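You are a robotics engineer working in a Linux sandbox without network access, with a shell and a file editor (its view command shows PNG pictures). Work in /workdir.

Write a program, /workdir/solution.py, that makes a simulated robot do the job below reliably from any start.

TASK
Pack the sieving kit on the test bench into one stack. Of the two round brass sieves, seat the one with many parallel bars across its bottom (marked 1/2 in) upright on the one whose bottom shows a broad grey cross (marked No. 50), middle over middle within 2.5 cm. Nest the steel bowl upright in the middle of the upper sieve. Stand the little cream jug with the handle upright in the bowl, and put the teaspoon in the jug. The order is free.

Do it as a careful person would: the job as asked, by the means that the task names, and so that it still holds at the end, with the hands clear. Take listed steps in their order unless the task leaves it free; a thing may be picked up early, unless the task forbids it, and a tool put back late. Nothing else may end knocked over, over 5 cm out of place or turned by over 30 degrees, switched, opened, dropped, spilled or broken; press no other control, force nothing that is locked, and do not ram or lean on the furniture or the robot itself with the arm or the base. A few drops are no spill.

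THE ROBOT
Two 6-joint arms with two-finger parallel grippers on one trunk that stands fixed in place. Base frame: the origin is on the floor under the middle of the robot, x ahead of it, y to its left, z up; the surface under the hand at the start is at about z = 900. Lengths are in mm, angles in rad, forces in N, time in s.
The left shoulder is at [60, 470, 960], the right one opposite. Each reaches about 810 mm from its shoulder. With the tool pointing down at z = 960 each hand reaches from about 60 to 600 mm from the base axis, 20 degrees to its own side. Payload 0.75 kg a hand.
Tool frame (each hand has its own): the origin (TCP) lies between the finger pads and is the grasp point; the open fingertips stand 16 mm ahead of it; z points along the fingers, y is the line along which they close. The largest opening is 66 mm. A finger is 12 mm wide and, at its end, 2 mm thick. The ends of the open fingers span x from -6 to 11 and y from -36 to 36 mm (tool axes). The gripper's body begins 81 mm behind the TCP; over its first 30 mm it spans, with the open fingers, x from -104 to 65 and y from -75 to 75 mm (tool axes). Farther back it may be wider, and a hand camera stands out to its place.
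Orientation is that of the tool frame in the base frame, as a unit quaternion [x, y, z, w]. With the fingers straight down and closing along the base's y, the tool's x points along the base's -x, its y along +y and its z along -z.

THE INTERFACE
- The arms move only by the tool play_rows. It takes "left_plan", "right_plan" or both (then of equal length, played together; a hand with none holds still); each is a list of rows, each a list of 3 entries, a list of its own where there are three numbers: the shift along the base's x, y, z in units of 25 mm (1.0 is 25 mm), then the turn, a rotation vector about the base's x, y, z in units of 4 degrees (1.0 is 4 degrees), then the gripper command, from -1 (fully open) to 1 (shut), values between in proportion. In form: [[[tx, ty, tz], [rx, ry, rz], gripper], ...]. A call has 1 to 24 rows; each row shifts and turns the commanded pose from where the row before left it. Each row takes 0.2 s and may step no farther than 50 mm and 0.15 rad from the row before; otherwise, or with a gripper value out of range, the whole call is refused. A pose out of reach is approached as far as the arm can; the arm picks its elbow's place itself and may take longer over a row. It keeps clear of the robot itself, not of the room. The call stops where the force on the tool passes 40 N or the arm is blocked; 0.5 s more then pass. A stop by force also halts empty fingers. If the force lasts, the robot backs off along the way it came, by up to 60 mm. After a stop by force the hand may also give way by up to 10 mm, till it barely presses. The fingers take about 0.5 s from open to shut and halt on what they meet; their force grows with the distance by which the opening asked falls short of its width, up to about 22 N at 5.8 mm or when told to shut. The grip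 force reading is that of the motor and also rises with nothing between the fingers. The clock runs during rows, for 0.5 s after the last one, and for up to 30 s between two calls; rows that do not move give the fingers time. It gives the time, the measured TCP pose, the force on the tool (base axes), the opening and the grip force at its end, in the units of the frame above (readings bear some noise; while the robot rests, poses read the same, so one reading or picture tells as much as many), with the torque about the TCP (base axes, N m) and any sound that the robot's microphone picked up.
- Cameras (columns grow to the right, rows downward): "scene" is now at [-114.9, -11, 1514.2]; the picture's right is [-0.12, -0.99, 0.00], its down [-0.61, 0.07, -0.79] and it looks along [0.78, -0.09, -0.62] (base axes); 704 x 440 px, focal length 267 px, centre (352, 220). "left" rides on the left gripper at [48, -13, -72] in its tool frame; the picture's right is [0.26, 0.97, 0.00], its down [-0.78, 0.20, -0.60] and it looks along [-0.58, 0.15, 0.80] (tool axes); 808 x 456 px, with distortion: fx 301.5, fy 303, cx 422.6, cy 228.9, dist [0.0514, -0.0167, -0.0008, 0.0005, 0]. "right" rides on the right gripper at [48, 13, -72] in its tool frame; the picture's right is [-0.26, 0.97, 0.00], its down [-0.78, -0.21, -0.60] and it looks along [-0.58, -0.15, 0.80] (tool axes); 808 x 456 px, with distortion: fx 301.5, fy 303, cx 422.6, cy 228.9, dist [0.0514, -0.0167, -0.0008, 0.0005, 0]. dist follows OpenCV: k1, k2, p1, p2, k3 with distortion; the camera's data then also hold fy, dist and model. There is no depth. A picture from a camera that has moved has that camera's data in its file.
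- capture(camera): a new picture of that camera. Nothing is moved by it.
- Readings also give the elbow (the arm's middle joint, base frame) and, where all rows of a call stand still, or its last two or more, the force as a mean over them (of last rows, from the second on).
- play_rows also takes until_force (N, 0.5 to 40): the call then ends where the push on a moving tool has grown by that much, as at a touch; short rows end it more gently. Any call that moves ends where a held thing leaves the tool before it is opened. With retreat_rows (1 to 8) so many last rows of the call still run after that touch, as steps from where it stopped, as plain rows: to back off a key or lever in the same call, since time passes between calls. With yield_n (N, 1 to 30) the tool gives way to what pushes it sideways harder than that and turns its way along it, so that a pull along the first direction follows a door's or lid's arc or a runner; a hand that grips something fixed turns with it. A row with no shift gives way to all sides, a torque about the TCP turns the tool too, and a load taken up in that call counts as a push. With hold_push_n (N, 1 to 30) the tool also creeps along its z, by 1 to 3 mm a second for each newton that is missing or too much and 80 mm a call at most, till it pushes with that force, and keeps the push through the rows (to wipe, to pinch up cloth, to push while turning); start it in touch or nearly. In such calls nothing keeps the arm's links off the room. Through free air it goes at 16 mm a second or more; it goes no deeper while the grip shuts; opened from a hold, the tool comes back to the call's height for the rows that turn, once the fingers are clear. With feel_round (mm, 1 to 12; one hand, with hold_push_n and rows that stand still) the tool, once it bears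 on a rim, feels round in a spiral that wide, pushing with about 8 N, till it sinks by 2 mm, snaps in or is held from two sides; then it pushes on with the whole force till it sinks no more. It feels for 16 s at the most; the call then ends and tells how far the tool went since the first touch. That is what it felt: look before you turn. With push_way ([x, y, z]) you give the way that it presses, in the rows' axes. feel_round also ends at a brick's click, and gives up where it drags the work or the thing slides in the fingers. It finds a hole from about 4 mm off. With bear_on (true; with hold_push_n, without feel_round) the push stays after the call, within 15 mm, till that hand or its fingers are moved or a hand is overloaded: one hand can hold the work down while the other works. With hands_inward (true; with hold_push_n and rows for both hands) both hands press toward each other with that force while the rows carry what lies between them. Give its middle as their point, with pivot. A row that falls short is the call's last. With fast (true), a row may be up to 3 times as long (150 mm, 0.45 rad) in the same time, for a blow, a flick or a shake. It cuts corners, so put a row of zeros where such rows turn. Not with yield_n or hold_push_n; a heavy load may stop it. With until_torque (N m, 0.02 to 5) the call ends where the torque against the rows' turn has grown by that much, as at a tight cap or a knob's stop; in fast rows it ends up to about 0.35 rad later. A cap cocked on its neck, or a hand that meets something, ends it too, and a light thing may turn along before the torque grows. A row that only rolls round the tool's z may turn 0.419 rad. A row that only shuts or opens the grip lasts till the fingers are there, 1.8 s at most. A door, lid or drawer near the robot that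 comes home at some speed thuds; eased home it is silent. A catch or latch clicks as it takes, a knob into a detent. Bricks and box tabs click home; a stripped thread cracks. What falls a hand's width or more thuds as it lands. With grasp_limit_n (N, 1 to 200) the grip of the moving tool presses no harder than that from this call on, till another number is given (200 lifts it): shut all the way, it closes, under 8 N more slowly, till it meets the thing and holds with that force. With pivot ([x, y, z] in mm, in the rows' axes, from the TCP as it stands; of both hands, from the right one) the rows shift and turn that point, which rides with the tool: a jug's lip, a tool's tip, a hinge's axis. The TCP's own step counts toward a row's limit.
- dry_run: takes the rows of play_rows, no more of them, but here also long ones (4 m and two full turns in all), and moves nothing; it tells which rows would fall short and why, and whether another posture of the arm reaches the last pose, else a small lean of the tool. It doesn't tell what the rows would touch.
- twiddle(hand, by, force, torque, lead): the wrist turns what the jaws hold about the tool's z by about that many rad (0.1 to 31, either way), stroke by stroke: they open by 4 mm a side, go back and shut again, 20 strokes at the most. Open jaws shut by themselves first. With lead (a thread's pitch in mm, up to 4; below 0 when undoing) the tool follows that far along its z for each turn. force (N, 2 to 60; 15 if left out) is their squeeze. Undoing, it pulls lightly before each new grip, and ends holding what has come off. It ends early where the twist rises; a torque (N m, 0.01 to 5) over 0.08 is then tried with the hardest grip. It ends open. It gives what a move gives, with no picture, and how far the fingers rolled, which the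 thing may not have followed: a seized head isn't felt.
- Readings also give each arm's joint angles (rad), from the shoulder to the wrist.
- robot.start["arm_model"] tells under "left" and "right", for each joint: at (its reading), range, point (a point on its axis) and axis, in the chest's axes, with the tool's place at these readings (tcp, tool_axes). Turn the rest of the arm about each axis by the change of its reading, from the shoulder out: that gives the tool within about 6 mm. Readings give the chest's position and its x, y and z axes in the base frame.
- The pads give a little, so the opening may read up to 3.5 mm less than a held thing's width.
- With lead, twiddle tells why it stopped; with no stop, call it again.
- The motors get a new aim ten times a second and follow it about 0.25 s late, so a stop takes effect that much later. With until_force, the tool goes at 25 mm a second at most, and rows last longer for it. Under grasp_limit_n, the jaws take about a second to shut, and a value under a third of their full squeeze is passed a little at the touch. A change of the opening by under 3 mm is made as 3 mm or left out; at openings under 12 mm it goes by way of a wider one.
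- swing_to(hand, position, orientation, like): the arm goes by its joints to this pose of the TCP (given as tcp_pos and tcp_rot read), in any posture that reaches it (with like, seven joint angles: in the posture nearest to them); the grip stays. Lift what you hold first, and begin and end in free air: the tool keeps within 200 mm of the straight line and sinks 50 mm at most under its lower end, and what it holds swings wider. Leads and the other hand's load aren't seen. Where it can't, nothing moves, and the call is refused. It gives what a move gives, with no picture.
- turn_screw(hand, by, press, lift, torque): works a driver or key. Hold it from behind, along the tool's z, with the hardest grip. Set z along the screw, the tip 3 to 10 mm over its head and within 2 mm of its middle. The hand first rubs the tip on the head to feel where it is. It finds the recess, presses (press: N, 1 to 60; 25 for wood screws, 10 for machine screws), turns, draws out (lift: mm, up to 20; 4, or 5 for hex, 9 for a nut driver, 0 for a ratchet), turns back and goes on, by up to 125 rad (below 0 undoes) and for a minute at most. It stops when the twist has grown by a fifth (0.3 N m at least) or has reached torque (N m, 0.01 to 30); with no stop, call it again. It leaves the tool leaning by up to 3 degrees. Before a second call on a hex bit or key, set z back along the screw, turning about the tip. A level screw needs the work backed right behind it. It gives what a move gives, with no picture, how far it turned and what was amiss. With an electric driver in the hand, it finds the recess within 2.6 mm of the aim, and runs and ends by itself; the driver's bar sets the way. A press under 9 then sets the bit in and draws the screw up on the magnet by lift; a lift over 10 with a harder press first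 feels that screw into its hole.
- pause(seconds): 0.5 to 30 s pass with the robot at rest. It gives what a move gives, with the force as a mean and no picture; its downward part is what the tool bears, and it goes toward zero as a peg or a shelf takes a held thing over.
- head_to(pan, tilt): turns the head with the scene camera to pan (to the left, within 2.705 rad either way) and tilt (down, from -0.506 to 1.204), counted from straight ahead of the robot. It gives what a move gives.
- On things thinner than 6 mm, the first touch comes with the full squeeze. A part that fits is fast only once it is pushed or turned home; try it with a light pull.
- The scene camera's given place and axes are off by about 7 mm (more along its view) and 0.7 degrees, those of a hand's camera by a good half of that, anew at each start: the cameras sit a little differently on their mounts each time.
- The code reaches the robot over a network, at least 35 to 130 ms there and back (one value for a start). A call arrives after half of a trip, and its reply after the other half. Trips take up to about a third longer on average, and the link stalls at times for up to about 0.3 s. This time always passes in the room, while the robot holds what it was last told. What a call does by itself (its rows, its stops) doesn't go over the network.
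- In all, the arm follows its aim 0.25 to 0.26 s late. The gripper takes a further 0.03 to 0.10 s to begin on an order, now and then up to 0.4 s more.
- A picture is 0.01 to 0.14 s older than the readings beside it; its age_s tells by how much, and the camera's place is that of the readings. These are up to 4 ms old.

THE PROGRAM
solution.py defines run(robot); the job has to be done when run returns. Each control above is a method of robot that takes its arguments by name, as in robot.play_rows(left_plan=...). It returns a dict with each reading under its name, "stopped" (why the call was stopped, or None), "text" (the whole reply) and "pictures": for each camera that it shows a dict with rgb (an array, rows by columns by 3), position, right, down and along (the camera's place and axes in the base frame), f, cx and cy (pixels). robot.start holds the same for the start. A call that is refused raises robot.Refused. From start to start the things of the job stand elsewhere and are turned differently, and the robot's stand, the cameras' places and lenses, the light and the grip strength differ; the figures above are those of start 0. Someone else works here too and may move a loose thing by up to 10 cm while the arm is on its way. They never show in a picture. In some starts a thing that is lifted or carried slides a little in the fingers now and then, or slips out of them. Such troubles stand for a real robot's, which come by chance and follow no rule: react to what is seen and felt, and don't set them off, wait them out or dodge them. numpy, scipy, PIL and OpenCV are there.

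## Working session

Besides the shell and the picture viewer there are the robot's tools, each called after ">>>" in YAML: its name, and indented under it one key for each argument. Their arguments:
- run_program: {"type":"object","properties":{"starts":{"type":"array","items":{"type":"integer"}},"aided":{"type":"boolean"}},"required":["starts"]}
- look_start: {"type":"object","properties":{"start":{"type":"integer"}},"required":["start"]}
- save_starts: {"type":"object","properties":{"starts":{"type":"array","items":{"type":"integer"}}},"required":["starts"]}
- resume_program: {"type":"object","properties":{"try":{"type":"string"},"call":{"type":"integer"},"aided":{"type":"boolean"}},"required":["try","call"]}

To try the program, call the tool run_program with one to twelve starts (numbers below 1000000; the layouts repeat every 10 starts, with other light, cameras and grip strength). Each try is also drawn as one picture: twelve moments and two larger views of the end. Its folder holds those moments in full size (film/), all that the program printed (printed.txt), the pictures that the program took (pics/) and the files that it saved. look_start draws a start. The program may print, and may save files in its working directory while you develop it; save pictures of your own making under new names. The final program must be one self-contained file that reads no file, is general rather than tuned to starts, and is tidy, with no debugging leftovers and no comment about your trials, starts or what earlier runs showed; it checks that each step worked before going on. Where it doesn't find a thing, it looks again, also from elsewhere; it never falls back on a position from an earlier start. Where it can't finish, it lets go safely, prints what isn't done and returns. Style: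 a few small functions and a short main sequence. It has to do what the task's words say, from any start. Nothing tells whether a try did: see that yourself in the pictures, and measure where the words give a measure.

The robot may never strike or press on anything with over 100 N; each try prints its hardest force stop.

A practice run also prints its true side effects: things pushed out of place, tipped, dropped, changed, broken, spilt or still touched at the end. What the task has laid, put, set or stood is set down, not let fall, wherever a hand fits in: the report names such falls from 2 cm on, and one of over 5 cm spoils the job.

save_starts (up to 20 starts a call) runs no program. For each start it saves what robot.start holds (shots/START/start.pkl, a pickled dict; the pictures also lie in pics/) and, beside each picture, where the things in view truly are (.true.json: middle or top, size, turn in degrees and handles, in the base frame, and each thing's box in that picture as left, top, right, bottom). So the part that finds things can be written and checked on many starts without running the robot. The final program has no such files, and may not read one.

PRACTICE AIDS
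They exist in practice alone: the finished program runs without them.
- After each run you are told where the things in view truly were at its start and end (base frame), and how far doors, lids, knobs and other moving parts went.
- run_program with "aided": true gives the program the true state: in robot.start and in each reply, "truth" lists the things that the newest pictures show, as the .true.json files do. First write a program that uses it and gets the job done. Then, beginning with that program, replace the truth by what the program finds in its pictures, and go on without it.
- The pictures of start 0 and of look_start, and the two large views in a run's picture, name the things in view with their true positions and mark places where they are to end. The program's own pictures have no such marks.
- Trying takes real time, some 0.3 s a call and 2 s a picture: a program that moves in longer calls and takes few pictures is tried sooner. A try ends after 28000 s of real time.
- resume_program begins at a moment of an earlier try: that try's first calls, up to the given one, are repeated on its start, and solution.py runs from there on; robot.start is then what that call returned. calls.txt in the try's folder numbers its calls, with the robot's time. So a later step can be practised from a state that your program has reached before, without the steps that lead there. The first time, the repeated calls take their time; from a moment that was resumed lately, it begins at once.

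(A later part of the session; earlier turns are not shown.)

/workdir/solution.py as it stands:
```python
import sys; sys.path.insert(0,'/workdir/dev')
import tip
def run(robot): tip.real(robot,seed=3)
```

```bash
cd /workdir; wc dev/sol.py; cat dev/sol.py | sed -n 1,420p
```

```text
  878  5333 41383 dev/sol.py
"""Packs the sieving kit into one stack: spoon in jug, sieve on sieve, bowl in sieve, jug in bowl.

Each round begins with a look over the bench and does the first step that is still open.
Things are found by matching their outlines to the edges in a picture: roughly with the head's camera, then
closely with the camera of the hand that takes them. The head and the free hand watch each setting down.
A pose is a thing's foot (x, y, z), its lean (about x, about y) and its heading, in mm and rad.
"""
import itertools
from collections import namedtuple
from contextlib import suppress

import cv2
import numpy as np
from scipy.spatial.transform import Rotation as Rot

BENCH = 900.0
UP = np.array([0.0, 0.0, 1.0])
DOWN = Rot.from_quat([0, 1, 0, 0])
REACH = 570.0  # comfortable distance from shoulder to wrist
WRIST = 200.0  # from wrist to TCP
RNG = np.random.default_rng(0)


class Setback(Exception):
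    """A step did not work and has to begin again with a new look."""


# Geometry

def heading(angle):
    return np.stack([np.cos(angle), np.sin(angle), 0 * angle], -1)


def bearing(vector):
    return np.arctan2(vector[1], vector[0])


def wrapped(angle):
    return (angle + np.pi) % (2 * np.pi) - np.pi


def apart(a, b):
    return np.linalg.norm(a[..., :2] - b[..., :2], axis=-1)


def upright(foot, way=0.0):
    return np.r_[foot[:3], 0, 0, way]


def raised(poses, height):
    return poses + upright(height * UP)


def leaning(poses):
    return Rot.from_rotvec(poses[..., 3:] * [1, 1, 0])


def attitude(poses):
    return leaning(poses) * Rot.from_rotvec(poses[..., 5:] * UP)


def posed(foot, turn):
    way = 2 * np.arctan2(*turn.as_quat()[2:])
    return np.r_[foot, (turn * Rot.from_rotvec(-way * UP)).as_rotvec()[:2], wrapped(way)]


def placed(points, poses):
    return points @ attitude(poses).as_matrix().transpose(0, 2, 1) + poses[:, None, :3]


def tool(yaw, tilt=0.0, lean=0.0):
    """Fingers down, closing across yaw, tilted forward along yaw and leant to its left."""
    return Rot.from_euler('ZXY', [yaw, lean, -tilt]) * DOWN


def grid(pose, across, rises=(0,), leans=(0,), ways=(0,)):
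    return pose + np.stack(np.meshgrid(across, across, rises, leans, leans, ways), -1).reshape(-1, 6)


# Pictures and outlines

def sample(image, pixels):
    flat = pixels.astype(np.float32).reshape(len(pixels), -1, 2)
    parts = [cv2.remap(image, flat[k:k + 30000], None, cv2.INTER_LINEAR) for k in range(0, len(flat), 30000)]
    return np.concatenate(parts).reshape(pixels.shape[:-1] + image.shape[2:])


def camera(picture):
    axes = np.array([picture['right'], picture['down'], picture['along']], float).T
    return np.array(picture['position'], float), axes


class View:
    """A picture with its camera, and the direction of its edges from coarse to fine."""

    def __init__(self, picture, eye, axes, blurs, hidden=()):
        self.rgb, self.eye, self.axes, self.blurs, self.hidden = picture['rgb'], eye, axes, blurs, hidden
        self.focal = np.array([picture['f'], picture.get('fy', picture['f'])])
        self.centre = np.array([picture['cx'], picture['cy']])
        self.bend = picture.get('dist', (0, 0))[:2]
        self.tone = cv2.GaussianBlur(np.sqrt(self.rgb.astype(np.float32) / 255), (0, 0), 0.7)
        self.trace(self.tone)

    def trace(self, image):
        gx, gy = cv2.Sobel(image, -1, 1, 0) / 8, cv2.Sobel(image, -1, 0, 1) / 8
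        field = np.dstack([(gx * gx - gy * gy).sum(2), (2 * gx * gy).sum(2)])
        field /= (gx * gx + gy * gy).sum(2, keepdims=True) + 0.02 ** 2
        for points in self.hidden:
            cv2.fillConvexPoly(field, cv2.convexHull(self.pixels(points).astype(np.int32)), (0, 0))
        coarse, medium, fine, stripes = (cv2.GaussianBlur(field, (0, 0), blur) for blur in self.blurs)
        self.edges = [coarse - stripes, medium - stripes, fine]

    def pixels(self, points):
        local = (points - self.eye) @ self.axes
        flat = local[..., :2] / np.maximum(local[..., 2:], 1)
        r2 = np.minimum((flat * flat).sum(-1, keepdims=True), 3)
        return flat * (1 + self.bend[0] * r2 + self.bend[1] * r2 * r2) * self.focal + self.centre

    def beside(self, points, place):
        """How far the points lie from the line of sight to a place."""
        return np.linalg.norm(np.cross(points - place, place - self.eye), axis=-1) / np.linalg.norm(place - self.eye)

    def along(self, lines, level):
        """For each piece of the lines, how clearly an edge runs along it (-1 to 1)."""
        uv = self.pixels(lines)
        du, dv = np.moveaxis(np.diff(uv, axis=-2), -1, 0)
        edge = sample(self.edges[level], (uv[..., 1:, :] + uv[..., :-1, :]) / 2)
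        return (edge[..., 0] * (dv * dv - du * du) - edge[..., 1] * 2 * du * dv) / (du * du + dv * dv + 1e-6)


def head_view(robot):
    picture = robot.capture(camera='scene')['pictures']['scene']
    return View(picture, *camera(picture), (2, 1.2, 0.7, 8))


class Vessel:
    """A round thing, given by its radius over its height; its outline is the rim, two flanks and the foot.

    Flanks and foot count by the given weight, and more where they are seen from the side.
    The level is the foot's height in the finished stack.
    """
    swivel = 0

    def __init__(self, name, profile, flanks, level, wall=0):
        z, r = np.array(profile, float).T
        self.name, self.flanks, self.level, self.wall = name, flanks, level, wall
        self.height, self.rim, self.radius = z[-1], r[-1], r.max()
        self.z = np.linspace(0, self.height, 11)
        self.r = np.interp(self.z, z, r)
        self.slope = np.gradient(self.r, self.z)

    def match(self, view, poses, level):
        turn = leaning(poses).as_matrix()
        eye = np.einsum('nji,nj->ni', turn, view.eye - poses[:, :3])
        near, distance = np.arctan2(eye[:, 1:2], eye[:, :1]), np.hypot(eye[:, :1], eye[:, 1:2])
        graze = (self.r + self.slope * (eye[:, 2:] - self.z)) / distance
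        half = np.arccos(np.clip(graze, -1, 1))
        sides = self.flanks + np.maximum(2.4 - 6 * np.abs(eye[:, 2:] - self.height) / distance, 0)
        flank = (np.abs(graze[:, 1:]) < 1) * sides * self.height / self.rim
        curves = [(near + half, self.r, self.z, flank), (near - half, self.r, self.z, flank)]
        total = weight = 0
        for angle, r, z, share in curves + self.ends(near, half, eye[:, 2:], sides):
            points = heading(angle) * np.reshape(r, (-1, 1)) + UP * np.reshape(z, (-1, 1))
            total = total + (view.along(points @ turn.transpose(0, 2, 1) + poses[:, None, :3], level) * share).sum(1)
            weight = weight + share.sum(1)
        return total / weight

    def ends(self, near, half, eye_level, sides):
        rim = (near + np.linspace(-np.pi, np.pi, 49), self.rim - self.wall, self.height, np.ones((1, 48)))
        foot = (near + half[:, :1] * np.linspace(-1, 1, 17), self.r[0], 0, half[:, :1] * sides * np.ones(16))
        lip = (near + np.pi * np.linspace(0.5, 1.5, 25), self.rim, self.height, np.ones((1, 24)))
        return [rim, foot, lip] if self.wall else [rim, foot]


class Fallen(Vessel):
    """A vessel on its side. Its pose is that of the bench under its middle, headed like its mouth."""
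    swivel = 0.1

    def match(self, view, poses, level):
        mouths = heading(poses[:, 5])
        feet = poses[:, :3] + self.radius * UP - self.height / 2 * mouths
        facing = ((view.eye - feet) * mouths).sum(1) > self.height  # an open end has more edges to prove
        return super().match(view, np.c_[feet, np.pi / 2 * np.cross(UP, mouths)], level) + 0.1 * facing

    def ends(self, near, half, eye_level, sides):
        top, bottom = (near + turn + np.linspace(-1.3, 1.3, 13) for turn in (0, np.pi))
        inside, under, each = eye_level > self.height, eye_level < 0, np.full(12, 2.0)
        return [(top, self.rim, self.height, ~inside * each), (bottom, self.rim, self.height, inside * each),
                (top, self.rim - self.wall, self.height, 3 * inside * each),
                (top, self.r[0], 0, ~under * each), (bottom, self.r[0], 0, under * each)]


def stroke(start, end, side, count):
    return np.c_[np.linspace(start, end, count), np.full(count, side), np.full(count, 7)]


def oval(length, width, angles):
    return np.c_[46 + length * np.cos(angles), width * np.sin(angles), np.full(len(angles), 9)]


class Spoon:
    """The teaspoon, or the part of it behind a given point. Lying flat, its foot is under its middle."""
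    name, swivel = 'teaspoon', 0.04
    edge = np.array([(19, 2.1, 13), (10, 1.8, 12), (2, 1.8, 10), (-6, 2, 9), (-14, 2.3, 8), (-22, 2.7, 7),
                     (-30, 3.1, 6), (-38, 3.5, 6), (-46, 3.8, 5), (-55, 4.2, 5), (-63, 4.2, 4), (-68, 3.1, 3),
                     (-70, 0, 3)])
    middle, size = np.array([46, 0, 5.5]), np.array([24, 14.5, 5.5])  # of the scoop

    def __init__(self, behind):
        edge = self.edge[self.edge[:, 0] < behind]
        self.handle, self.whole = np.r_[edge, edge[-2::-1] * [1, -1, 1]], behind > self.middle[0]

    def scoop(self, eye):
        ray = (eye - self.middle) / self.size
        across = np.cross(ray, [1, 0, 0])
        axes = [axis / np.linalg.norm(axis) for axis in (np.cross(across, ray), across, ray)]
        return self.middle + self.size * (heading(np.linspace(-2.9, 2.9, 25)) @ axes)

    def match(self, view, poses, level):
        parts = [self.handle, self.scoop(attitude(poses[0]).inv().apply(view.eye - poses[0, :3]))][:1 + self.whole]
        scores = [view.along(placed(part, poses), level).mean(1) for part in parts]
        return (np.mean(scores, 0) + np.min(scores, 0)) / 2


class LyingSpoon(Spoon):
    """On the bench the handle has the same grey on both sides, which tells it from the wall of a sieve."""

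    def match(self, view, poses, level):
        lines = [placed(stroke(-66, 10, side, 8), poses) for side in (12, -12)]
        sides = np.array([sample(view.tone, view.pixels(line)) for line in lines])
        warmth = sides[..., :1] - sides[..., 2:]
        unlike = np.abs(sides[0] - sides[1]) / 2 + 2 * np.abs(warmth[0] - warmth[1]) + np.abs(warmth).mean(0) / 2
        return super().match(view, poses, level) - unlike.mean((1, 2))


CROSS = Vessel('No. 50 sieve', [(0, 100), (52, 100)], flanks=1.5, level=0)
BARS = Vessel('1/2 in sieve', [(0, 100), (52, 100)], flanks=0.7, level=52)
BOWL = Vessel('bowl', [(0, 50), (6, 58), (61, 77.5)], flanks=0.2, level=56)
BARREL = [(0, 26), (4, 28.5), (30, 31.7), (43, 31.5), (75, 27)]
JUG = Vessel('jug', BARREL, flanks=1, level=58, wall=2.5)
FALLEN = Fallen('fallen jug', BARREL, flanks=0.5, level=0, wall=2.5)
SPOON, HANDLE, LYING = Spoon(behind=70), Spoon(behind=-10), LyingSpoon(behind=70)
STACK = [(BARS, CROSS), (BOWL, BARS), (JUG, BOWL)]


# Finding things

def climb(score, start, spread, count=250, rounds=15):
    """Cross-entropy search for the best score(trials, level), from coarse edges to fine ones."""
    best = mean = start
    cov = np.diag(np.square(spread))
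    for k in range(rounds):
        trials = RNG.multivariate_normal(mean, cov, count)
        trials[0] = best
        scores = score(trials, 3 * k // rounds)
        elite = trials[np.argsort(-scores)[:count // 10]]
        best, mean, cov = elite[0], elite.mean(0), 0.3 * cov + 0.7 * np.cov(elite.T)
    return best, scores.max()


def peaks(poses, scores, count, distance):
    found = []
    while len(found) < count and len(poses):
        found.append(poses[scores.argmax()])
        keep = np.linalg.norm(poses[:, :3] - found[-1][:3], axis=1) > distance
        poses, scores = poses[keep], scores[keep]
    return found


def promising(score, poses, level):
    scores = np.concatenate([score(poses[k:k + 5000], level) for k in range(0, len(poses), 5000)])
    return peaks(poses, scores, 8, 10)


def best_fit(score, poses, spread):
    """Tries all the poses, refines the most promising ones and gives the best with its score."""
    return max((climb(score, start, spread) for start in promising(score, poses, 0)), key=lambda fit: fit[1])


def accepted(shape, pose, quality, least=0.2):
    if quality < least:
        raise Setback(f'the {shape.name} is not to be seen')
    return pose


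def find(views, shape, guess, reach, stray=15, rise=8, lean=0.05, ways=(0,), least=0.2):
    """The pose within reach of the guess that fits the views best; stray, rise and lean are the guess's doubt."""
    def score(poses, level):
        doubt = np.square((poses - guess)[:, :5] / [stray, stray, rise, lean, lean])
        penalty = 0.1 * np.tanh(doubt[:, :2].sum(1) / 20) + 0.005 * doubt[:, 2:].sum(1)
        return np.mean([shape.match(view, poses, level) for view in views], 0) - penalty

    rises = [-1.5 * rise, 0, 1.5 * rise] if rise > 5 else [0]
    leans = [-1.5 * lean, 0, 1.5 * lean] if lean > 0.05 else [0]
    poses = grid(guess, np.arange(-reach, reach + 1, 4 if len(leans) == 1 else 6), rises, leans, ways)
    return accepted(shape, *best_fit(score, poses, [5, 5, rise, lean, lean, shape.swivel]), least)


def bench_places(step, where, margin):
    poses = grid(upright(BENCH * UP), np.arange(-515, 610, step))
    poses = poses[(poses[:, 0] > 300) & (poses[:, 1] < 390)]
    for shape, pose in where.items():
        poses = poses[apart(poses, pose) > shape.radius + margin]
    return poses


def stack_places(middle, level):
    poses = grid(upright(np.r_[middle[:2], BENCH + level]), np.arange(-30, 31, 5))
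    return poses[apart(poses, middle) < 31]


def scan(view, shape, places):
    """The best of these places for the shape, with its score; those toward the bench's crowded back count less."""
    starts = promising(lambda poses, level: shape.match(view, poses, level), places, 1)
    poses = np.concatenate([grid(start, np.arange(-4, 5)) for start in starts])
    rays = poses - upright(view.eye)  # it may look a little nearer or farther than it is
    scores = np.max([shape.match(view, poses + share * rays, 2) for share in (-0.03, -0.015, 0, 0.015)], 0)
    best = np.argmax(scores - poses[:, 0] / 2000)
    return poses[best], scores[best]


def floor_contrast(view, sieve):
    """How much the sieve's bottom varies in broad patches: much for the cross or the bowl, little for bare bars."""
    floor = grid(upright(4 * UP), np.arange(-96, 97, 2))[:, :3].reshape(97, 97, 3)
    ray = view.eye - sieve[:3] - floor
    seen = (apart(floor, UP) < 88) & (apart(floor + ray * 48 / ray[..., 2:], UP) < 90)
    grey = np.log(sample(view.rgb, view.pixels(floor + sieve[:3])).mean(-1) + 5.0)
    broad = cv2.GaussianBlur(grey * seen, (0, 0), 3.5) / (cv2.GaussianBlur(1.0 * seen, (0, 0), 3.5) + 1e-6)
    return broad[seen].std()


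def handle_way(view, jug):
    """The direction in which a loop of the jug's own colour stands out from it, else one in which the jug hides it."""
    body = np.median(sample(view.rgb, view.pixels(jug[:3] + 45 * UP + 10 * heading(np.arange(7.0)))), 0)
    change = np.log((view.rgb + 8.0) / (body + 8))
    cream = np.exp(-(np.minimum(change.mean(2), 0) / 0.45) ** 2 - ((change[..., 0] - change[..., 2]) / 0.15) ** 2)
    loop = np.array([(38, 0, 60), (45, 0, 60), (51, 0, 55), (54, 0, 46), (54, 0, 36), (53, 0, 26), (46, 0, 20)])
    poses = grid(upright(jug), [0], ways=np.radians(np.arange(0, 360, 5)))
    points = placed(loop, poses)
    seen = sample(cream, view.pixels(points))
    stands_out = (seen - np.maximum(np.roll(seen, 4, 0), np.roll(seen, -4, 0))).clip(0) - 0.2
    clear = np.min([view.beside(points, jug[:3] + height * UP) for height in (25, 42, 58)], 0) > 38
    return poses[(stands_out * clear).sum(1).argmax(), 5]


def scan_sieves(view):
    """Both sieves with their scores, be they side by side or one on the other."""
    bench = bench_places(5, {}, 0)
    first, upper = scan(view, BARS, bench), scan(view, BARS, raised(bench, BARS.level))
    second = scan(view, CROSS, bench_places(5, {BARS: first[0]}, 85))
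    lower = scan(view, CROSS, stack_places(upper[0], 0))
    if upper[1] + lower[1] > first[1] + second[1]:
        return lower, upper
    return sorted([first, second], key=lambda fit: -floor_contrast(view, fit[0]))


def scan_vessels(view):
    """Where the four vessels stand, on the bench or on the stack."""
    where = {shape: accepted(shape, *fit) for shape, fit in zip((CROSS, BARS), scan_sieves(view))}
    filled = where[BARS][2] > BENCH + 1 and floor_contrast(view, where[BARS]) > 0.2
    for shape in (JUG, BOWL):
        loose = scan(view, shape, bench_places(5, where, shape.radius - 25))
        nested = scan(view, shape, stack_places(where[BARS], shape.level))
        where[shape] = accepted(shape, *(nested if filled and nested[1] > max(loose[1] - 0.15, 0.37) else loose))
    where[JUG][5] = handle_way(view, where[JUG])
    return where


def scan_spoon(view, where):
    """Likely places of the spoon: a line and an oval that are lighter or warmer than the plain bench round them."""
    ground = np.log(cv2.medianBlur(view.rgb, 21) + np.float32(8))
    change = np.log(cv2.GaussianBlur(view.rgb.astype(np.float32), (0, 0), 0.5) + 8) - ground
    warmth = cv2.GaussianBlur(change[..., 0] - change[..., 2], (0, 0), 0.7)
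    shine = np.clip(np.maximum(change.mean(2) / 0.25, warmth / 0.15), 0, 1)
    marks = np.maximum(shine, np.clip(-change.mean(2) / 0.4, 0, 1))
    scoop = np.r_[oval(17, 10, np.linspace(0, 5.65, 10)), stroke(36, 56, 0, 3)]
    around = np.r_[stroke(-66, 10, 13, 8), stroke(-66, 10, -13, 8), stroke(-100, -82, 0, 3),
                   oval(35, 24, np.linspace(-2.2, 2.2, 11))]
    places, found = bench_places(3.5, where, 8), []
    places = places[places[:, 0] > min(pose[0] - shape.radius for shape, pose in where.items()) - 15]
    for way in np.radians(np.arange(0, 360, 5)):
        def seen(image, points, poses):
            return sample(image, view.pixels(placed(points, upright(0 * UP, way)[None]) + poses[:, None, :3]))

        line = seen(shine, stroke(-66, 18, 0, 12), places).mean(1)
        best = np.argsort(-line)[:1500]
        poses = places[best] + upright(0 * UP, way)
        shade = seen(ground, around, poses)
        uneven = np.abs(shade - np.median(shade, 1, keepdims=True)).mean((1, 2))
        scores = line[best] + seen(shine, scoop, poses).mean(1) - 2 * seen(marks, around, poses).mean(1) - 2 * uneven
        found.append(np.c_[poses, scores][np.argsort(-scores)[:100]])
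    found = np.concatenate(found)
    return peaks(found[:, :6], found[:, 6], 3, 60)


def scan_fallen(view, where):
    """Where the jug lies on its side, clear of the stack; None if it stands."""
    standing, places = scan(view, JUG, where[JUG][None])[1], bench_places(8, {}, 0)
    if standing > 0.62 or seated(where[JUG], where[BOWL]):
        return None
    places = places[view.beside(places[:, :3] + FALLEN.radius * UP, where[BOWL][:3]) > 105]
    places = np.concatenate([places + upright(0 * UP, way) for way in np.radians(np.arange(0, 360, 15))])
    pose, quality = best_fit(lambda poses, level: FALLEN.match(view, poses, level), places, [5, 5, 0, 0, 0, 0.1])
    return accepted(FALLEN, pose, quality, 0.55) if quality > standing else None


def seated(pose, base):
    return pose[2] > base[2] + 1 and apart(pose, base) < 20


def spoon_stands(changes, jug):
    """Whether a handle that leans out over the jug's rim has come into the picture."""
    poses = []
    for way, slope, roll in itertools.product(np.arange(0, 6.2, 0.15), (1.1, 1.2, 1.3), np.arange(0, 6.2, 0.785)):
        turn = Rot.from_euler('ZYX', [way, slope, roll])
        poses.append(posed(jug[:3] + JUG.height * UP - 21 * heading(way) - turn.apply([-10, 0, 8]), turn))
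    spread = [3, 3, 1, 0.04, 0.04, 0.04]
    return best_fit(lambda trials, level: HANDLE.match(changes, trials, level), np.array(poses), spread)[1] > 0.33
```

```bash
cd /workdir; sed -n 420,880p dev/sol.py
```

```text
def spoon_shows(view, jug, contrast):
    """Whether a streak crosses the otherwise plain mouth of the jug."""
    jug = find([view], JUG, upright(jug, bearing(jug[:3] - view.eye)), 6, stray=3, rise=3, lean=0.001)
    mouth = grid(upright(JUG.height * UP), np.arange(-20, 21))[:, :3]
    grey = np.log(sample(view.rgb, view.pixels(placed(mouth, jug[None]))).mean(-1) + 8.0).reshape(41, 41)
    streaks = np.abs(grey[8:] + grey[:-8] - 2 * grey[4:-4]) * (apart(mouth, UP).reshape(41, 41)[4:-4] < 17)
    return streaks.max(0)[6:-6].mean() > contrast


# The arms

class Arm:
    """One arm with its hand camera. Its pictures correct the camera's seat and the tool's read pose (shift, skew)."""
    finger = np.array([(16.1, 42.9, -12.5), (9.8, 33, 14.8), (0, 33, 14.8), (-13.9, 37, -22.5)])
    finger_bulk = np.array([(12, -1, 17), (-2, -1, 17), (20, 12, -12), (26, 60, -45), (-24, 2, -45), (-24, 60, -45)])

    def __init__(self, robot, name, readings):
        self.robot, self.name, self.readings = robot, name, readings
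        self.shoulder = np.array([60, 470 if name == 'left' else -470, 960.0])
        self.opening, self.load, self.shift, self.skew = 66, None, np.zeros(3), Rot.identity()
        self.seat, self.finger_edges = np.zeros(3), []
        self.calibrate(robot.start['pictures'][name])

    @property
    def at(self):
        return self.shift + self.readings[self.name + '_tcp_pos']

    @property
    def turn(self):
        return self.skew * Rot.from_quat(self.readings[self.name + '_tcp_rot'])

    @property
    def gap(self):
        return self.readings[self.name + '_finger_gap']

    @property
    def held(self):
        """The pose of the thing in the fingers."""
        return posed(self.at + self.turn.apply(self.load[0]), self.turn * self.load[1])

    @held.setter
    def held(self, pose):
        self.load = self.turn.inv().apply(pose[:3] - self.at), self.turn.inv() * attitude(pose)

    def hides(self, view, pose):
        wrist = self.at - self.turn.apply(WRIST * UP)
        links = np.r_[np.linspace(self.at, wrist, 9)[2:], np.linspace(wrist, self.readings[self.name + '_elbow'], 9)]
        return view.beside(links, pose[:3] + 40 * UP).min() < 70

    def yaw(self, at, turn):
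        """The tool's yaw, counted so that the wrist never rolls through its end stop."""
        out = bearing(at - self.shoulder)
        return out + wrapped(bearing(turn.apply([0, 1, 0])) - np.pi / 2 - out)

    def path(self, to, turn, step):
        swing = (self.yaw(to, turn) - self.yaw(self.at, self.turn)) * UP
        slant = (Rot.from_rotvec(-swing) * turn * self.turn.inv()).as_rotvec()
        count = 1 + int(max(np.linalg.norm(to - self.at) / step, (abs(swing[2]) + np.linalg.norm(slant)) / 0.14))
        shares = np.linspace(0, 1, count + 1)[:, None]
        turns = Rot.from_rotvec(shares * swing) * Rot.from_rotvec(shares * slant)
        spins = self.skew.inv().apply((turns[1:] * turns[:-1].inv()).as_rotvec(degrees=True))
        return [[list((to - self.at) / count / 25), list(spin / 4), 1 - self.opening / 33] for spin in spins]

    def play(self, rows, **options):
        for k in range(0, len(rows), 24):
            self.readings.update(self.robot.play_rows(**{self.name + '_plan': rows[k:k + 24]}, **options))
            if self.readings['stopped']:
                raise Setback(self.readings['stopped'])

    def go(self, to, turn=None, within=np.inf, step=35, opening=None):
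        """Moves straight, and makes up for what the soft joints leave undone till it is within so many mm."""
        turn = self.turn if turn is None else turn
        self.opening = self.opening if opening is None else opening
        for _ in range(4):
            self.play(self.path(to, turn, step))
            if np.linalg.norm(to - self.at) < within and (turn * self.turn.inv()).magnitude() < within / 100:
                return

    def bring(self, pose, **options):
        """Moves the held thing to this pose."""
        turn = attitude(pose) * self.load[1].inv()
        self.go(pose[:3] - turn.apply(self.load[0]), turn, **options)
        if self.gap < 1:
            raise Setback('the fingers are empty')

    def rest(self, rows, opening=None, **options):
        self.opening = self.opening if opening is None else opening
        self.play([[[0, 0, 0], [0, 0, 0], 1 - self.opening / 33]] * rows, **options)

    def touch_down(self):
        """Sinks until the tool, or what it holds, bears on something."""
        self.rest(14, hold_push_n=5, push_way=[0, 0, -1])

    def park(self):
        home, self.shift = self.shoulder + [190, 0, 200], np.zeros(3)
        if self.at[2] < 1070:
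            self.go(np.r_[self.at[:2], 1090])
        if apart(self.at, home) > 30:
            self.go(home, DOWN, step=45, opening=66)

    def view(self, picture, seat, hidden=()):
        eye, axes = camera(picture)
        eye = self.at + self.skew.apply(eye + self.shift - self.at) + self.turn.apply(seat)
        return View(picture, eye, self.skew.as_matrix() @ axes, (6, 3, 1.2, 18), hidden)

    def calibrate(self, picture):
        """Finds the camera's seat from the open fingers' outline, which stays put from picture to picture."""
        view = self.view(picture, np.zeros(3))
        self.finger_edges.append(view.edges)
        view.edges = np.mean(self.finger_edges, 0)
        steps = np.r_[np.linspace(0, 1, 13, False), np.linspace(1, 2, 6, False), np.linspace(2, 3, 14)]
        edge = np.stack([np.interp(steps, range(4), axis) for axis in self.finger.T], -1)
        outline, axes = np.stack([edge, edge * [1, -1, 1]]), self.turn.as_matrix().T

        def score(seats, level):
            return view.along((outline - seats[:, None, None]) @ axes + self.at, level).mean((1, 2))

        self.seat = max((climb(score, start, [5, 5, 5]) for start in (self.seat, 0 * UP)), key=lambda fit: fit[1])[0]

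    def look(self):
        picture = self.robot.capture(camera=self.name)['pictures'][self.name]
        if self.gap > 64 and len(self.finger_edges) < 4:
            self.calibrate(picture)
        bulk = self.finger_bulk + [0, self.gap / 2, 0]
        return self.view(picture, self.seat, [self.at + self.turn.apply(bulk * [1, side, 1]) for side in (1, -1)])

    def sight(self, shape, pose, reach, **doubt):
        """Finds a standing vessel, and corrects the readings so that they have it upright at this pose."""
        seen = find([self.look()], shape, upright(pose), reach, **doubt)
        level = leaning(seen).inv()
        if (level * self.skew).magnitude() > 0.25:
            raise Setback(f'the {shape.name} does not stand upright')
        self.skew = level * self.skew
        self.shift = self.shift + pose[:3] - self.at - level.apply(seen[:3] - self.at)


def follow(views, shape, pose):
    """Where a standing vessel is now, should someone have moved it."""
    return find(views, shape, pose, 108, stray=3, rise=0.1, lean=0.001)


def unmoved(views, shape, pose):
    now = follow(views, shape, pose)
    if apart(now, pose) > 15:
        raise Setback(f'the {shape.name} has been moved')
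    return now


class Watch:
    """The head's camera and the free hand's camera, brought into agreement on the vessel that takes a thing."""

    def __init__(self, arm, shape, pose):
        self.arm, self.shape, self.pose = arm, shape, pose
        self.empty = self.aim()

    def aim(self):
        way = bearing(self.pose[:3] - self.arm.shoulder)
        squint = np.copysign(0.17, self.arm.shoulder[1])
        self.arm.go(np.r_[self.pose[:2], BENCH + 230] - 280 * heading(way), tool(way - squint, 0.4), within=20)
        view = head_view(self.arm.robot)
        self.pose = follow([view], self.shape, self.pose)
        rise, lean = (3, 0.005) if self.shape is JUG else (10, 0.06)
        self.arm.sight(self.shape, self.pose, 60, stray=25, rise=rise, lean=lean, least=0.35)
        return view

    def look(self, changes_only=False):
        """Both views, once it is sure that the vessel still stands where it stood."""
        views = [head_view(self.arm.robot), self.arm.look()]
        self.pose = unmoved(views, self.shape, self.pose)
        if changes_only:
            views[0].trace(views[0].tone - self.empty.tone)
        return views

    def place(self, fit, height=0):
        """The pose that fit stands for, which is counted from the vessel's foot."""
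        return raised(upright(self.pose) + fit, height)


# Choosing a grip

class Grip(namedtuple('Grip', 'offset tilt lean opening')):
    """How a hand holds a thing: the TCP's offset from its foot (forward, left, up) and the tool's slant."""

    def pose(self, foot, yaw):
        return foot[:3] + Rot.from_rotvec(yaw * UP).apply(self.offset), tool(yaw, self.tilt, self.lean)


def rim_grips(radius, height, lean, opening):
    return [Grip((0, side * radius, height), tilt, -side * lean, opening)
            for side, tilt in itertools.product((1, -1), np.radians([0, 15, 30, 42]))]


# The jug is safest with its belly in the fingers; a tilted tool reaches farther, but the bowl's rim keeps it higher.
GRIPS = {BARS: rim_grips(99, 30, 0.17, 40), BOWL: rim_grips(74, 53, 0.31, 36),
         JUG: [Grip((-1, 0, height), np.radians(tilt), 0, 66)
               for tilt, height in ((25, 28), (30, 32), (35, 39), (40, 46), (45, 51), (50, 56))]}


def obstacles(where, but):
    """The other things as upright cylinders: the middle of each top, and its radius."""
    tops = {shape: [(pose[:3] + shape.height * UP, shape.radius)] for shape, pose in where.items() if shape is not but}
    return sum(tops.values(), [(where[JUG][:3] + 46 * heading(where[JUG][5]) + 62 * UP, 10)])


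def awkwardness(arm, grip, foot, yaw, rise, near):
    """A cost for stretching, twisting, coming from the bench's crowded back, or nearing the obstacles."""
    at, turn = grip.pose(foot, yaw)
    half = grip.opening / 2
    hull = np.array([(5, half + 3, 15), (12, half + 10, -5), (-8, half + 10, -5), (18, half + 18, -25),
                     (-15, half + 18, -25), (27, half + 27, -55), (-27, half + 27, -55), (28, 77, -81), (-28, 77, -81),
                     (28, 40, -81), (-28, 40, -81), (28, 0, -81), (-28, 0, -81), (62, 20, -72), (-115, 30, -100)])
    points = at + turn.apply(np.r_[hull, hull * [1, -1, 1]])
    depths = [np.minimum(radius - apart(points, top), top[2] - points[:, 2]).max() + 8 for top, radius in near]
    stretch = np.linalg.norm(at + rise * UP - turn.apply(WRIST * UP) - arm.shoulder - arm.shift) - REACH
    twist = wrapped(yaw - bearing(at - arm.shoulder))
    behind = (at[0] - foot[0] + apart(at, foot)) / 30
    strain = max(stretch / 4, stretch - 18, 0) + twist ** 2 / 2 + twist ** 6 / 50
    return max([0] + depths) / 2 + strain + behind + 3 * grip.tilt + grip.offset[2] / 5


def plan(arm, shape, grips, where, goal, carry):
    """The best grip, with the yaws for taking the vessel and setting it down; no finger may meet the jug's handle."""
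    def best_yaw(grip, foot, near=(), handle=0):
        yaws = np.radians(np.arange(-180, 180, 10))
        costs = [awkwardness(arm, grip, foot, yaw, carry - foot[2], near) for yaw in yaws]
        return min(zip(costs + handle * np.sin(yaws - foot[5]) ** 12, yaws))

    near, handle = obstacles(where, but=shape), 24 if shape is JUG else 0
    options = [(best_yaw(grip, where[shape], near, handle), best_yaw(grip, goal), grip) for grip in grips]
    take, put, grip = min(options, key=lambda option: option[0][0] + option[1][0])
    return grip, take[1], put[1]


# The steps

def come_down(arm, at, turn):
    arm.go(at + 50 * UP, turn)
    arm.go(at, turn, within=12)


def approach(arm, shape, pose, yaw, tilt):
    """Looks at a vessel from nearby, and brings the arm into agreement with the head's camera on it."""
    back, height = (120 * np.sin(tilt), 45 + 120 * np.cos(tilt)) if shape is JUG else (85 + 100 * tilt, 170)
    come_down(arm, pose[:3] - back * heading(yaw) + height * UP, tool(yaw, tilt))
    view = head_view(arm.robot)
    if not arm.hides(view, pose):
        unmoved([view], shape, pose)
    arm.sight(shape, pose, 60, stray=25, rise=10, lean=0.06, least=0.35)


def close_on(arm, shape, pose, narrowest, widest):
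    arm.rest(4, opening=0, grasp_limit_n=200)
    if not narrowest < arm.gap < widest:
        raise Setback(f'the fingers missed the {shape.name}')
    arm.held = pose


def take_vessel(arm, shape, pose, grip, yaw):
    approach(arm, shape, pose, yaw, grip.tilt)
    at, turn = grip.pose(pose, yaw)
    ready = (93 - grip.offset[2]) / np.cos(grip.tilt) if shape is JUG else 45
    arm.go(at - turn.apply((ready + 10 if shape is JUG else 100) * UP), turn, within=10)
    arm.sight(shape, pose, 28, stray=10, rise=4, lean=0.015)
    for share, within in ((1, 3 if shape is JUG else 6), (0.65, np.inf), (0.3, np.inf), (0, 6)):
        arm.go(at - turn.apply(share * ready * UP), turn, within, step=12, opening=grip.opening)
    close_on(arm, shape, pose, *((52, 65) if shape is JUG else (1, 10)))


def spoon_grip(arm, spoon):
    """The TCP, yaw and tilt for a pinch on the broad part of the handle, with the scoop behind the fingers."""
    at = np.r_[spoon[:2], BENCH + 17] - 40 * heading(spoon[5])
    out = bearing(at - arm.shoulder)
    twist = np.clip(wrapped(spoon[5] + np.pi - out), -2.8, 2.8)
    return at, out + twist, np.interp(apart(at, arm.shoulder), (560, 630), (0.25, 0.55)) * np.cos(twist)


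def take_spoon(arm, pose):
    at, yaw, tilt = spoon_grip(arm, pose)
    turn = tool(yaw, 1.7 * tilt)
    come_down(arm, pose[:3] - turn.apply([-48, 0, 143]), turn)
    pose = find([arm.look()], LYING, pose, 108, rise=4, lean=0.01, ways=np.radians(np.arange(-16, 17, 4)), least=0.12)
    at, yaw, tilt = spoon_grip(arm, pose)
    arm.go(at + 85 * UP, tool(yaw, tilt), opening=28)
    arm.go(at + 35 * UP, tool(yaw, tilt), within=6, step=15)
    across = heading(pose[5] + np.pi / 2)
    flat = upright(np.r_[pose[:2], BENCH], pose[5])
    seen = find([arm.look()], HANDLE, flat, 12, stray=6, rise=0.5, lean=0.001, least=0.45)
    at, yaw, tilt = spoon_grip(arm, upright(pose[:3] + across * ((seen - pose)[:3] @ across), seen[5]))
    arm.go(at + 22 * UP, tool(yaw, tilt), within=4, opening=24)
    arm.go(at + 12 * UP, tool(yaw, tilt))
    arm.touch_down()
    arm.go(np.r_[at[:2], arm.at[2]], tool(yaw, tilt))
    arm.touch_down()
    close_on(arm, SPOON, upright(arm.at - 40 * heading(yaw) - 16 * UP, yaw + np.pi), 4, 11)


def lift(arm, height):
    arm.bring(np.r_[arm.held[:2], height, arm.held[3:]], within=15, step=15)


def let_go(arm, way=UP):
    arm.rest(3, opening=min(arm.gap + 22, 66))
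    arm.load, start, turn = None, arm.at, arm.turn
    for distance in (30, 75):
        arm.go(start + distance * way, turn, step=15)


def deliver(arm, watch, carry, lower):
    """Lifts the held thing and lowers it into place, anew after a setback; failing that, puts it back."""
    origin = arm.held
    for attempt in range(4):
        try:
            lift(arm, carry)
            if attempt:
                watch.aim()
            return lower()
        except Setback as setback:
            if arm.gap < 1:
                raise
            print(f'Lifting again: {setback}')
    lift(arm, carry + 40)
    for height in (carry + 40 - origin[2], 40, 15):
        arm.bring(raised(origin, height), step=20)
    raise Setback(f'the {watch.shape.name} would not take the thing')


def lower_spoon(arm, watch, fit):
    for height in (115, 92):
        arm.bring(watch.place(fit, height), within=8, step=20)
        arm.held = find(watch.look(changes_only=True), SPOON, arm.held, 28, stray=8)
    arm.bring(watch.place(fit, 85), within=4)
    for height in (60, 30, 0):
        arm.bring(watch.place(fit, height), step=12)
    if np.linalg.norm((find(watch.look(changes_only=True), HANDLE, arm.held, 16, stray=5) - watch.place(fit))[:3]) > 25:
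        raise Setback('the teaspoon has not gone into the jug')


def lower_vessel(arm, watch, shape, fit):
    near = dict(reach=32, stray=5 if shape is JUG else 10, least=0.16)
    wide = near if shape is JUG else dict(reach=42, stray=15, rise=10, lean=0.1)
    top = arm.held[2] - watch.place(fit)[2]
    for heights, doubt in (((top,), wide), ((top / 2 + 15, 30), near)):
        for height in heights:
            arm.bring(watch.place(fit, height), step=15)
        arm.held = find(watch.look(), shape, arm.held, **doubt)
    arm.bring(watch.place(fit, 15), step=12)
    arm.touch_down()
    arm.held = find(watch.look(), shape, arm.held, **near)
    if np.linalg.norm((arm.held - watch.place(fit))[:3]) > 10:
        raise Setback(f'the {shape.name} does not sit in the middle')


def put_spoon(arm, watcher, where, spoon, perhaps_in):
    sieve = BARS if where[BARS][2] > BENCH + 1 else CROSS
    Watch(watcher, sieve, where[sieve])  # levels the watcher, for which the jug is too small
    watch = Watch(watcher, JUG, where[JUG])
    yaw = bearing(watch.pose[:3] - arm.shoulder) + 0.4
    approach(arm, JUG, watch.pose, yaw, np.interp(apart(watch.pose, arm.shoulder), (540, 660), (0.4, 0.85)))
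    if perhaps_in and spoon_shows(arm.look(), watch.pose, 0.42):
        return True
    take_spoon(arm, spoon)
    fit = np.r_[15 * heading(yaw) + 78 * UP, 1.36 * heading(yaw - np.pi / 2)[:2], yaw + np.pi]
    deliver(arm, watch, watch.pose[2] + 130, lambda: lower_spoon(arm, watch, fit))
    let_go(arm, -arm.turn.apply(UP))
    arm.park()
    return spoon_stands(watch.look(changes_only=True)[0], watch.pose)


def stack(arm, watcher, where, shape, base, jolted):
    watch = Watch(watcher, base, where[base])
    carry = BENCH + {BARS: 90, BOWL: 160, JUG: 145}[shape]
    seat = upright((shape.level - base.level) * UP)
    arm.shift = watcher.shift  # a first guess at how the head's camera is off
    grips = GRIPS[JUG][-1:] if jolted and shape is JUG else GRIPS[shape]  # the last clears a spoon leaning any way
    grip, take, put = plan(arm, shape, grips, where, watch.place(seat), carry)
    take_vessel(arm, shape, where[shape], grip, take)
    way = arm.held[5] + put - take
    fit = seat + upright((-4 if shape is JUG else 0) * heading(way), way)
    deliver(arm, watch, carry, lambda: lower_vessel(arm, watch, shape, fit))
    let_go(arm)


def stand_up(arm, pose, pile):
    """Pinches the fallen jug lightly at its mouth and swings it upright where it lay, leaning away from the pile."""
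    def go(ahead, height, swing, within=np.inf):
        turn = Rot.from_rotvec(swing * heading(pose[5] - np.pi / 2)) * tool(yaw + wrapped(2 * (pose[5] - yaw)) / 2)
        arm.go(pose[:3] + ahead * heading(pose[5]) + height * UP, turn, within, step=12)

    out = bearing(pose[:3] - arm.shoulder)
    yaw = out + wrapped(2 * (pose[5] - out)) / 2
    come_down(arm, pose[:3] - 80 * heading(yaw) + 150 * UP, tool(yaw))
    ways = np.radians([-15, 0, 15, 165, 180, 195])
    pose = find([arm.look()], FALLEN, pose, 44, stray=25, rise=10, lean=0.001, ways=ways, least=0.5)
    go(28, 110, 0, within=6)
    pose = find([arm.look()], FALLEN, pose, 20, stray=10, rise=5, lean=0.001, least=0.3)
    first = 0.3 * np.cos(pose[5] - bearing(pile - pose)) - 0.3
    for height, within in ((75, 3), (55, np.inf), (35, 5)):
        go(29, height, first, within)
    arm.rest(9, opening=0, grasp_limit_n=7)
    for ahead, height, swing in ((15, 65, 0.4), (0, 80, 0.8), (-10, 68, 1.15)):
        go(ahead, height, first + swing)
    let_go(arm)


def withdraw(arm):
    """Sets down whatever the hand holds, lets go and parks."""
    height = np.inf
    while arm.load and arm.gap > 1 and arm.at[2] < height - 5:
        height = arm.at[2]
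        arm.touch_down()
    if arm.opening == 0:
        let_go(arm)
    arm.park()


def survey(robot, arms, misses):
    """A view of the whole bench with the hands clear; after each miss it is taken from elsewhere."""
    for arm in arms:
        withdraw(arm)
    robot.head_to(pan=[-0.1, -0.3, 0.1][misses % 3], tilt=0.8)
    return head_view(robot)


def nearest_first(arms, pose):
    return sorted(arms, key=lambda arm: apart(arm.shoulder, pose))


def run(robot):
    readings = dict(robot.start)
    arms = [Arm(robot, name, readings) for name in ('left', 'right')]
    steps, spoon_in, jolted, spoon_tries, misses = STACK, False, False, 0, 0
    for _ in range(20):
        try:
            view = survey(robot, arms, misses)
            where = scan_vessels(view)
            steps = [(shape, base) for shape, base in STACK if not seated(where[shape], where[base])]
            if jolted and not steps:
                spoon_in, jolted = spoon_in and spoon_shows(view, where[JUG], 0.17), False
            fallen = scan_fallen(view, where) if jolted else None
            if fallen is not None:
                stand_up(nearest_first(arms, fallen)[0], fallen, where[CROSS])
            elif not spoon_in and spoon_tries < (4 if steps else 10):
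                spoon_tries += 1
                spoon = scan_spoon(view, where)[misses // 4 % 3]
                spoon_in = put_spoon(*nearest_first(arms, spoon), where, spoon, perhaps_in=spoon_tries > 1)
            elif steps:
                stack(*nearest_first(arms, where[steps[0][0]]), where, *steps[0], jolted)
            else:
                break
            misses = 0
        except (Setback, robot.Refused) as setback:
            print(f'Looking again: {setback}')
            jolted, misses = jolted or steps == [(JUG, BOWL)], misses + 1
    for arm in arms:
        with suppress(Setback, robot.Refused):
            withdraw(arm)
    for shape, base in steps + [(SPOON, JUG)] * (jolted or not spoon_in):
        print(f'Not done: the {shape.name} has not been seen in the {base.name}')
```

```bash
cd /workdir; sed -i 's/((52, 65) if shape is JUG else (1, 10))/((52, 70) if shape is JUG else (1, 10))/' dev/sol.py; grep -n "(52, 70)" dev/sol.py; awk 'length>120{print FILENAME": "FNR": "length}' dev/sol.py; python3 -m pyflakes dev/sol.py 2>&1 | head; python3 - <<'E'
import ast,re
src=open('/workdir/dev/sol.py').read()
t=ast.parse(src)
names=[n.name for n in ast.walk(t) if isinstance(n,(ast.FunctionDef,ast.ClassDef))]
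for n in t.body:
    if isinstance(n,ast.Assign):
        for x in ast.walk(n.targets[0]):
            if isinstance(x,ast.Name): names.append(x.id)
for n in names:
    if len(re.findall(r'\b'+n+r'\b',src))<2: print('unused',n)
for f in ast.walk(t):
    if isinstance(f,ast.FunctionDef):
        used={x.id for x in ast.walk(f) if isinstance(x,ast.Name) and isinstance(x.ctx,ast.Load)}
        st={x.id for x in ast.walk(f) if isinstance(x,ast.Name) and isinstance(x.ctx,ast.Store)}
        args={a.arg for a in f.args.args}
        u=(st|args)-used-{'self','_'}
        if u: print(f.name,u)
E
cp dev/sol.py dev/sol_v9.py; cp dev/sol.py solution.py; ls; ls runs 2>/dev/null | tail -5
```

```text
686:    close_on(arm, shape, pose, *((52, 70) if shape is JUG else (1, 10)))
python3.13: No module named pyflakes
unused run
ends {'eye_level'}
ends {'sides', 'half'}
dev
pics
runs
shots
solution.py
start0
055_start202
056_start202
057_start202
058_start202
059_start201
```

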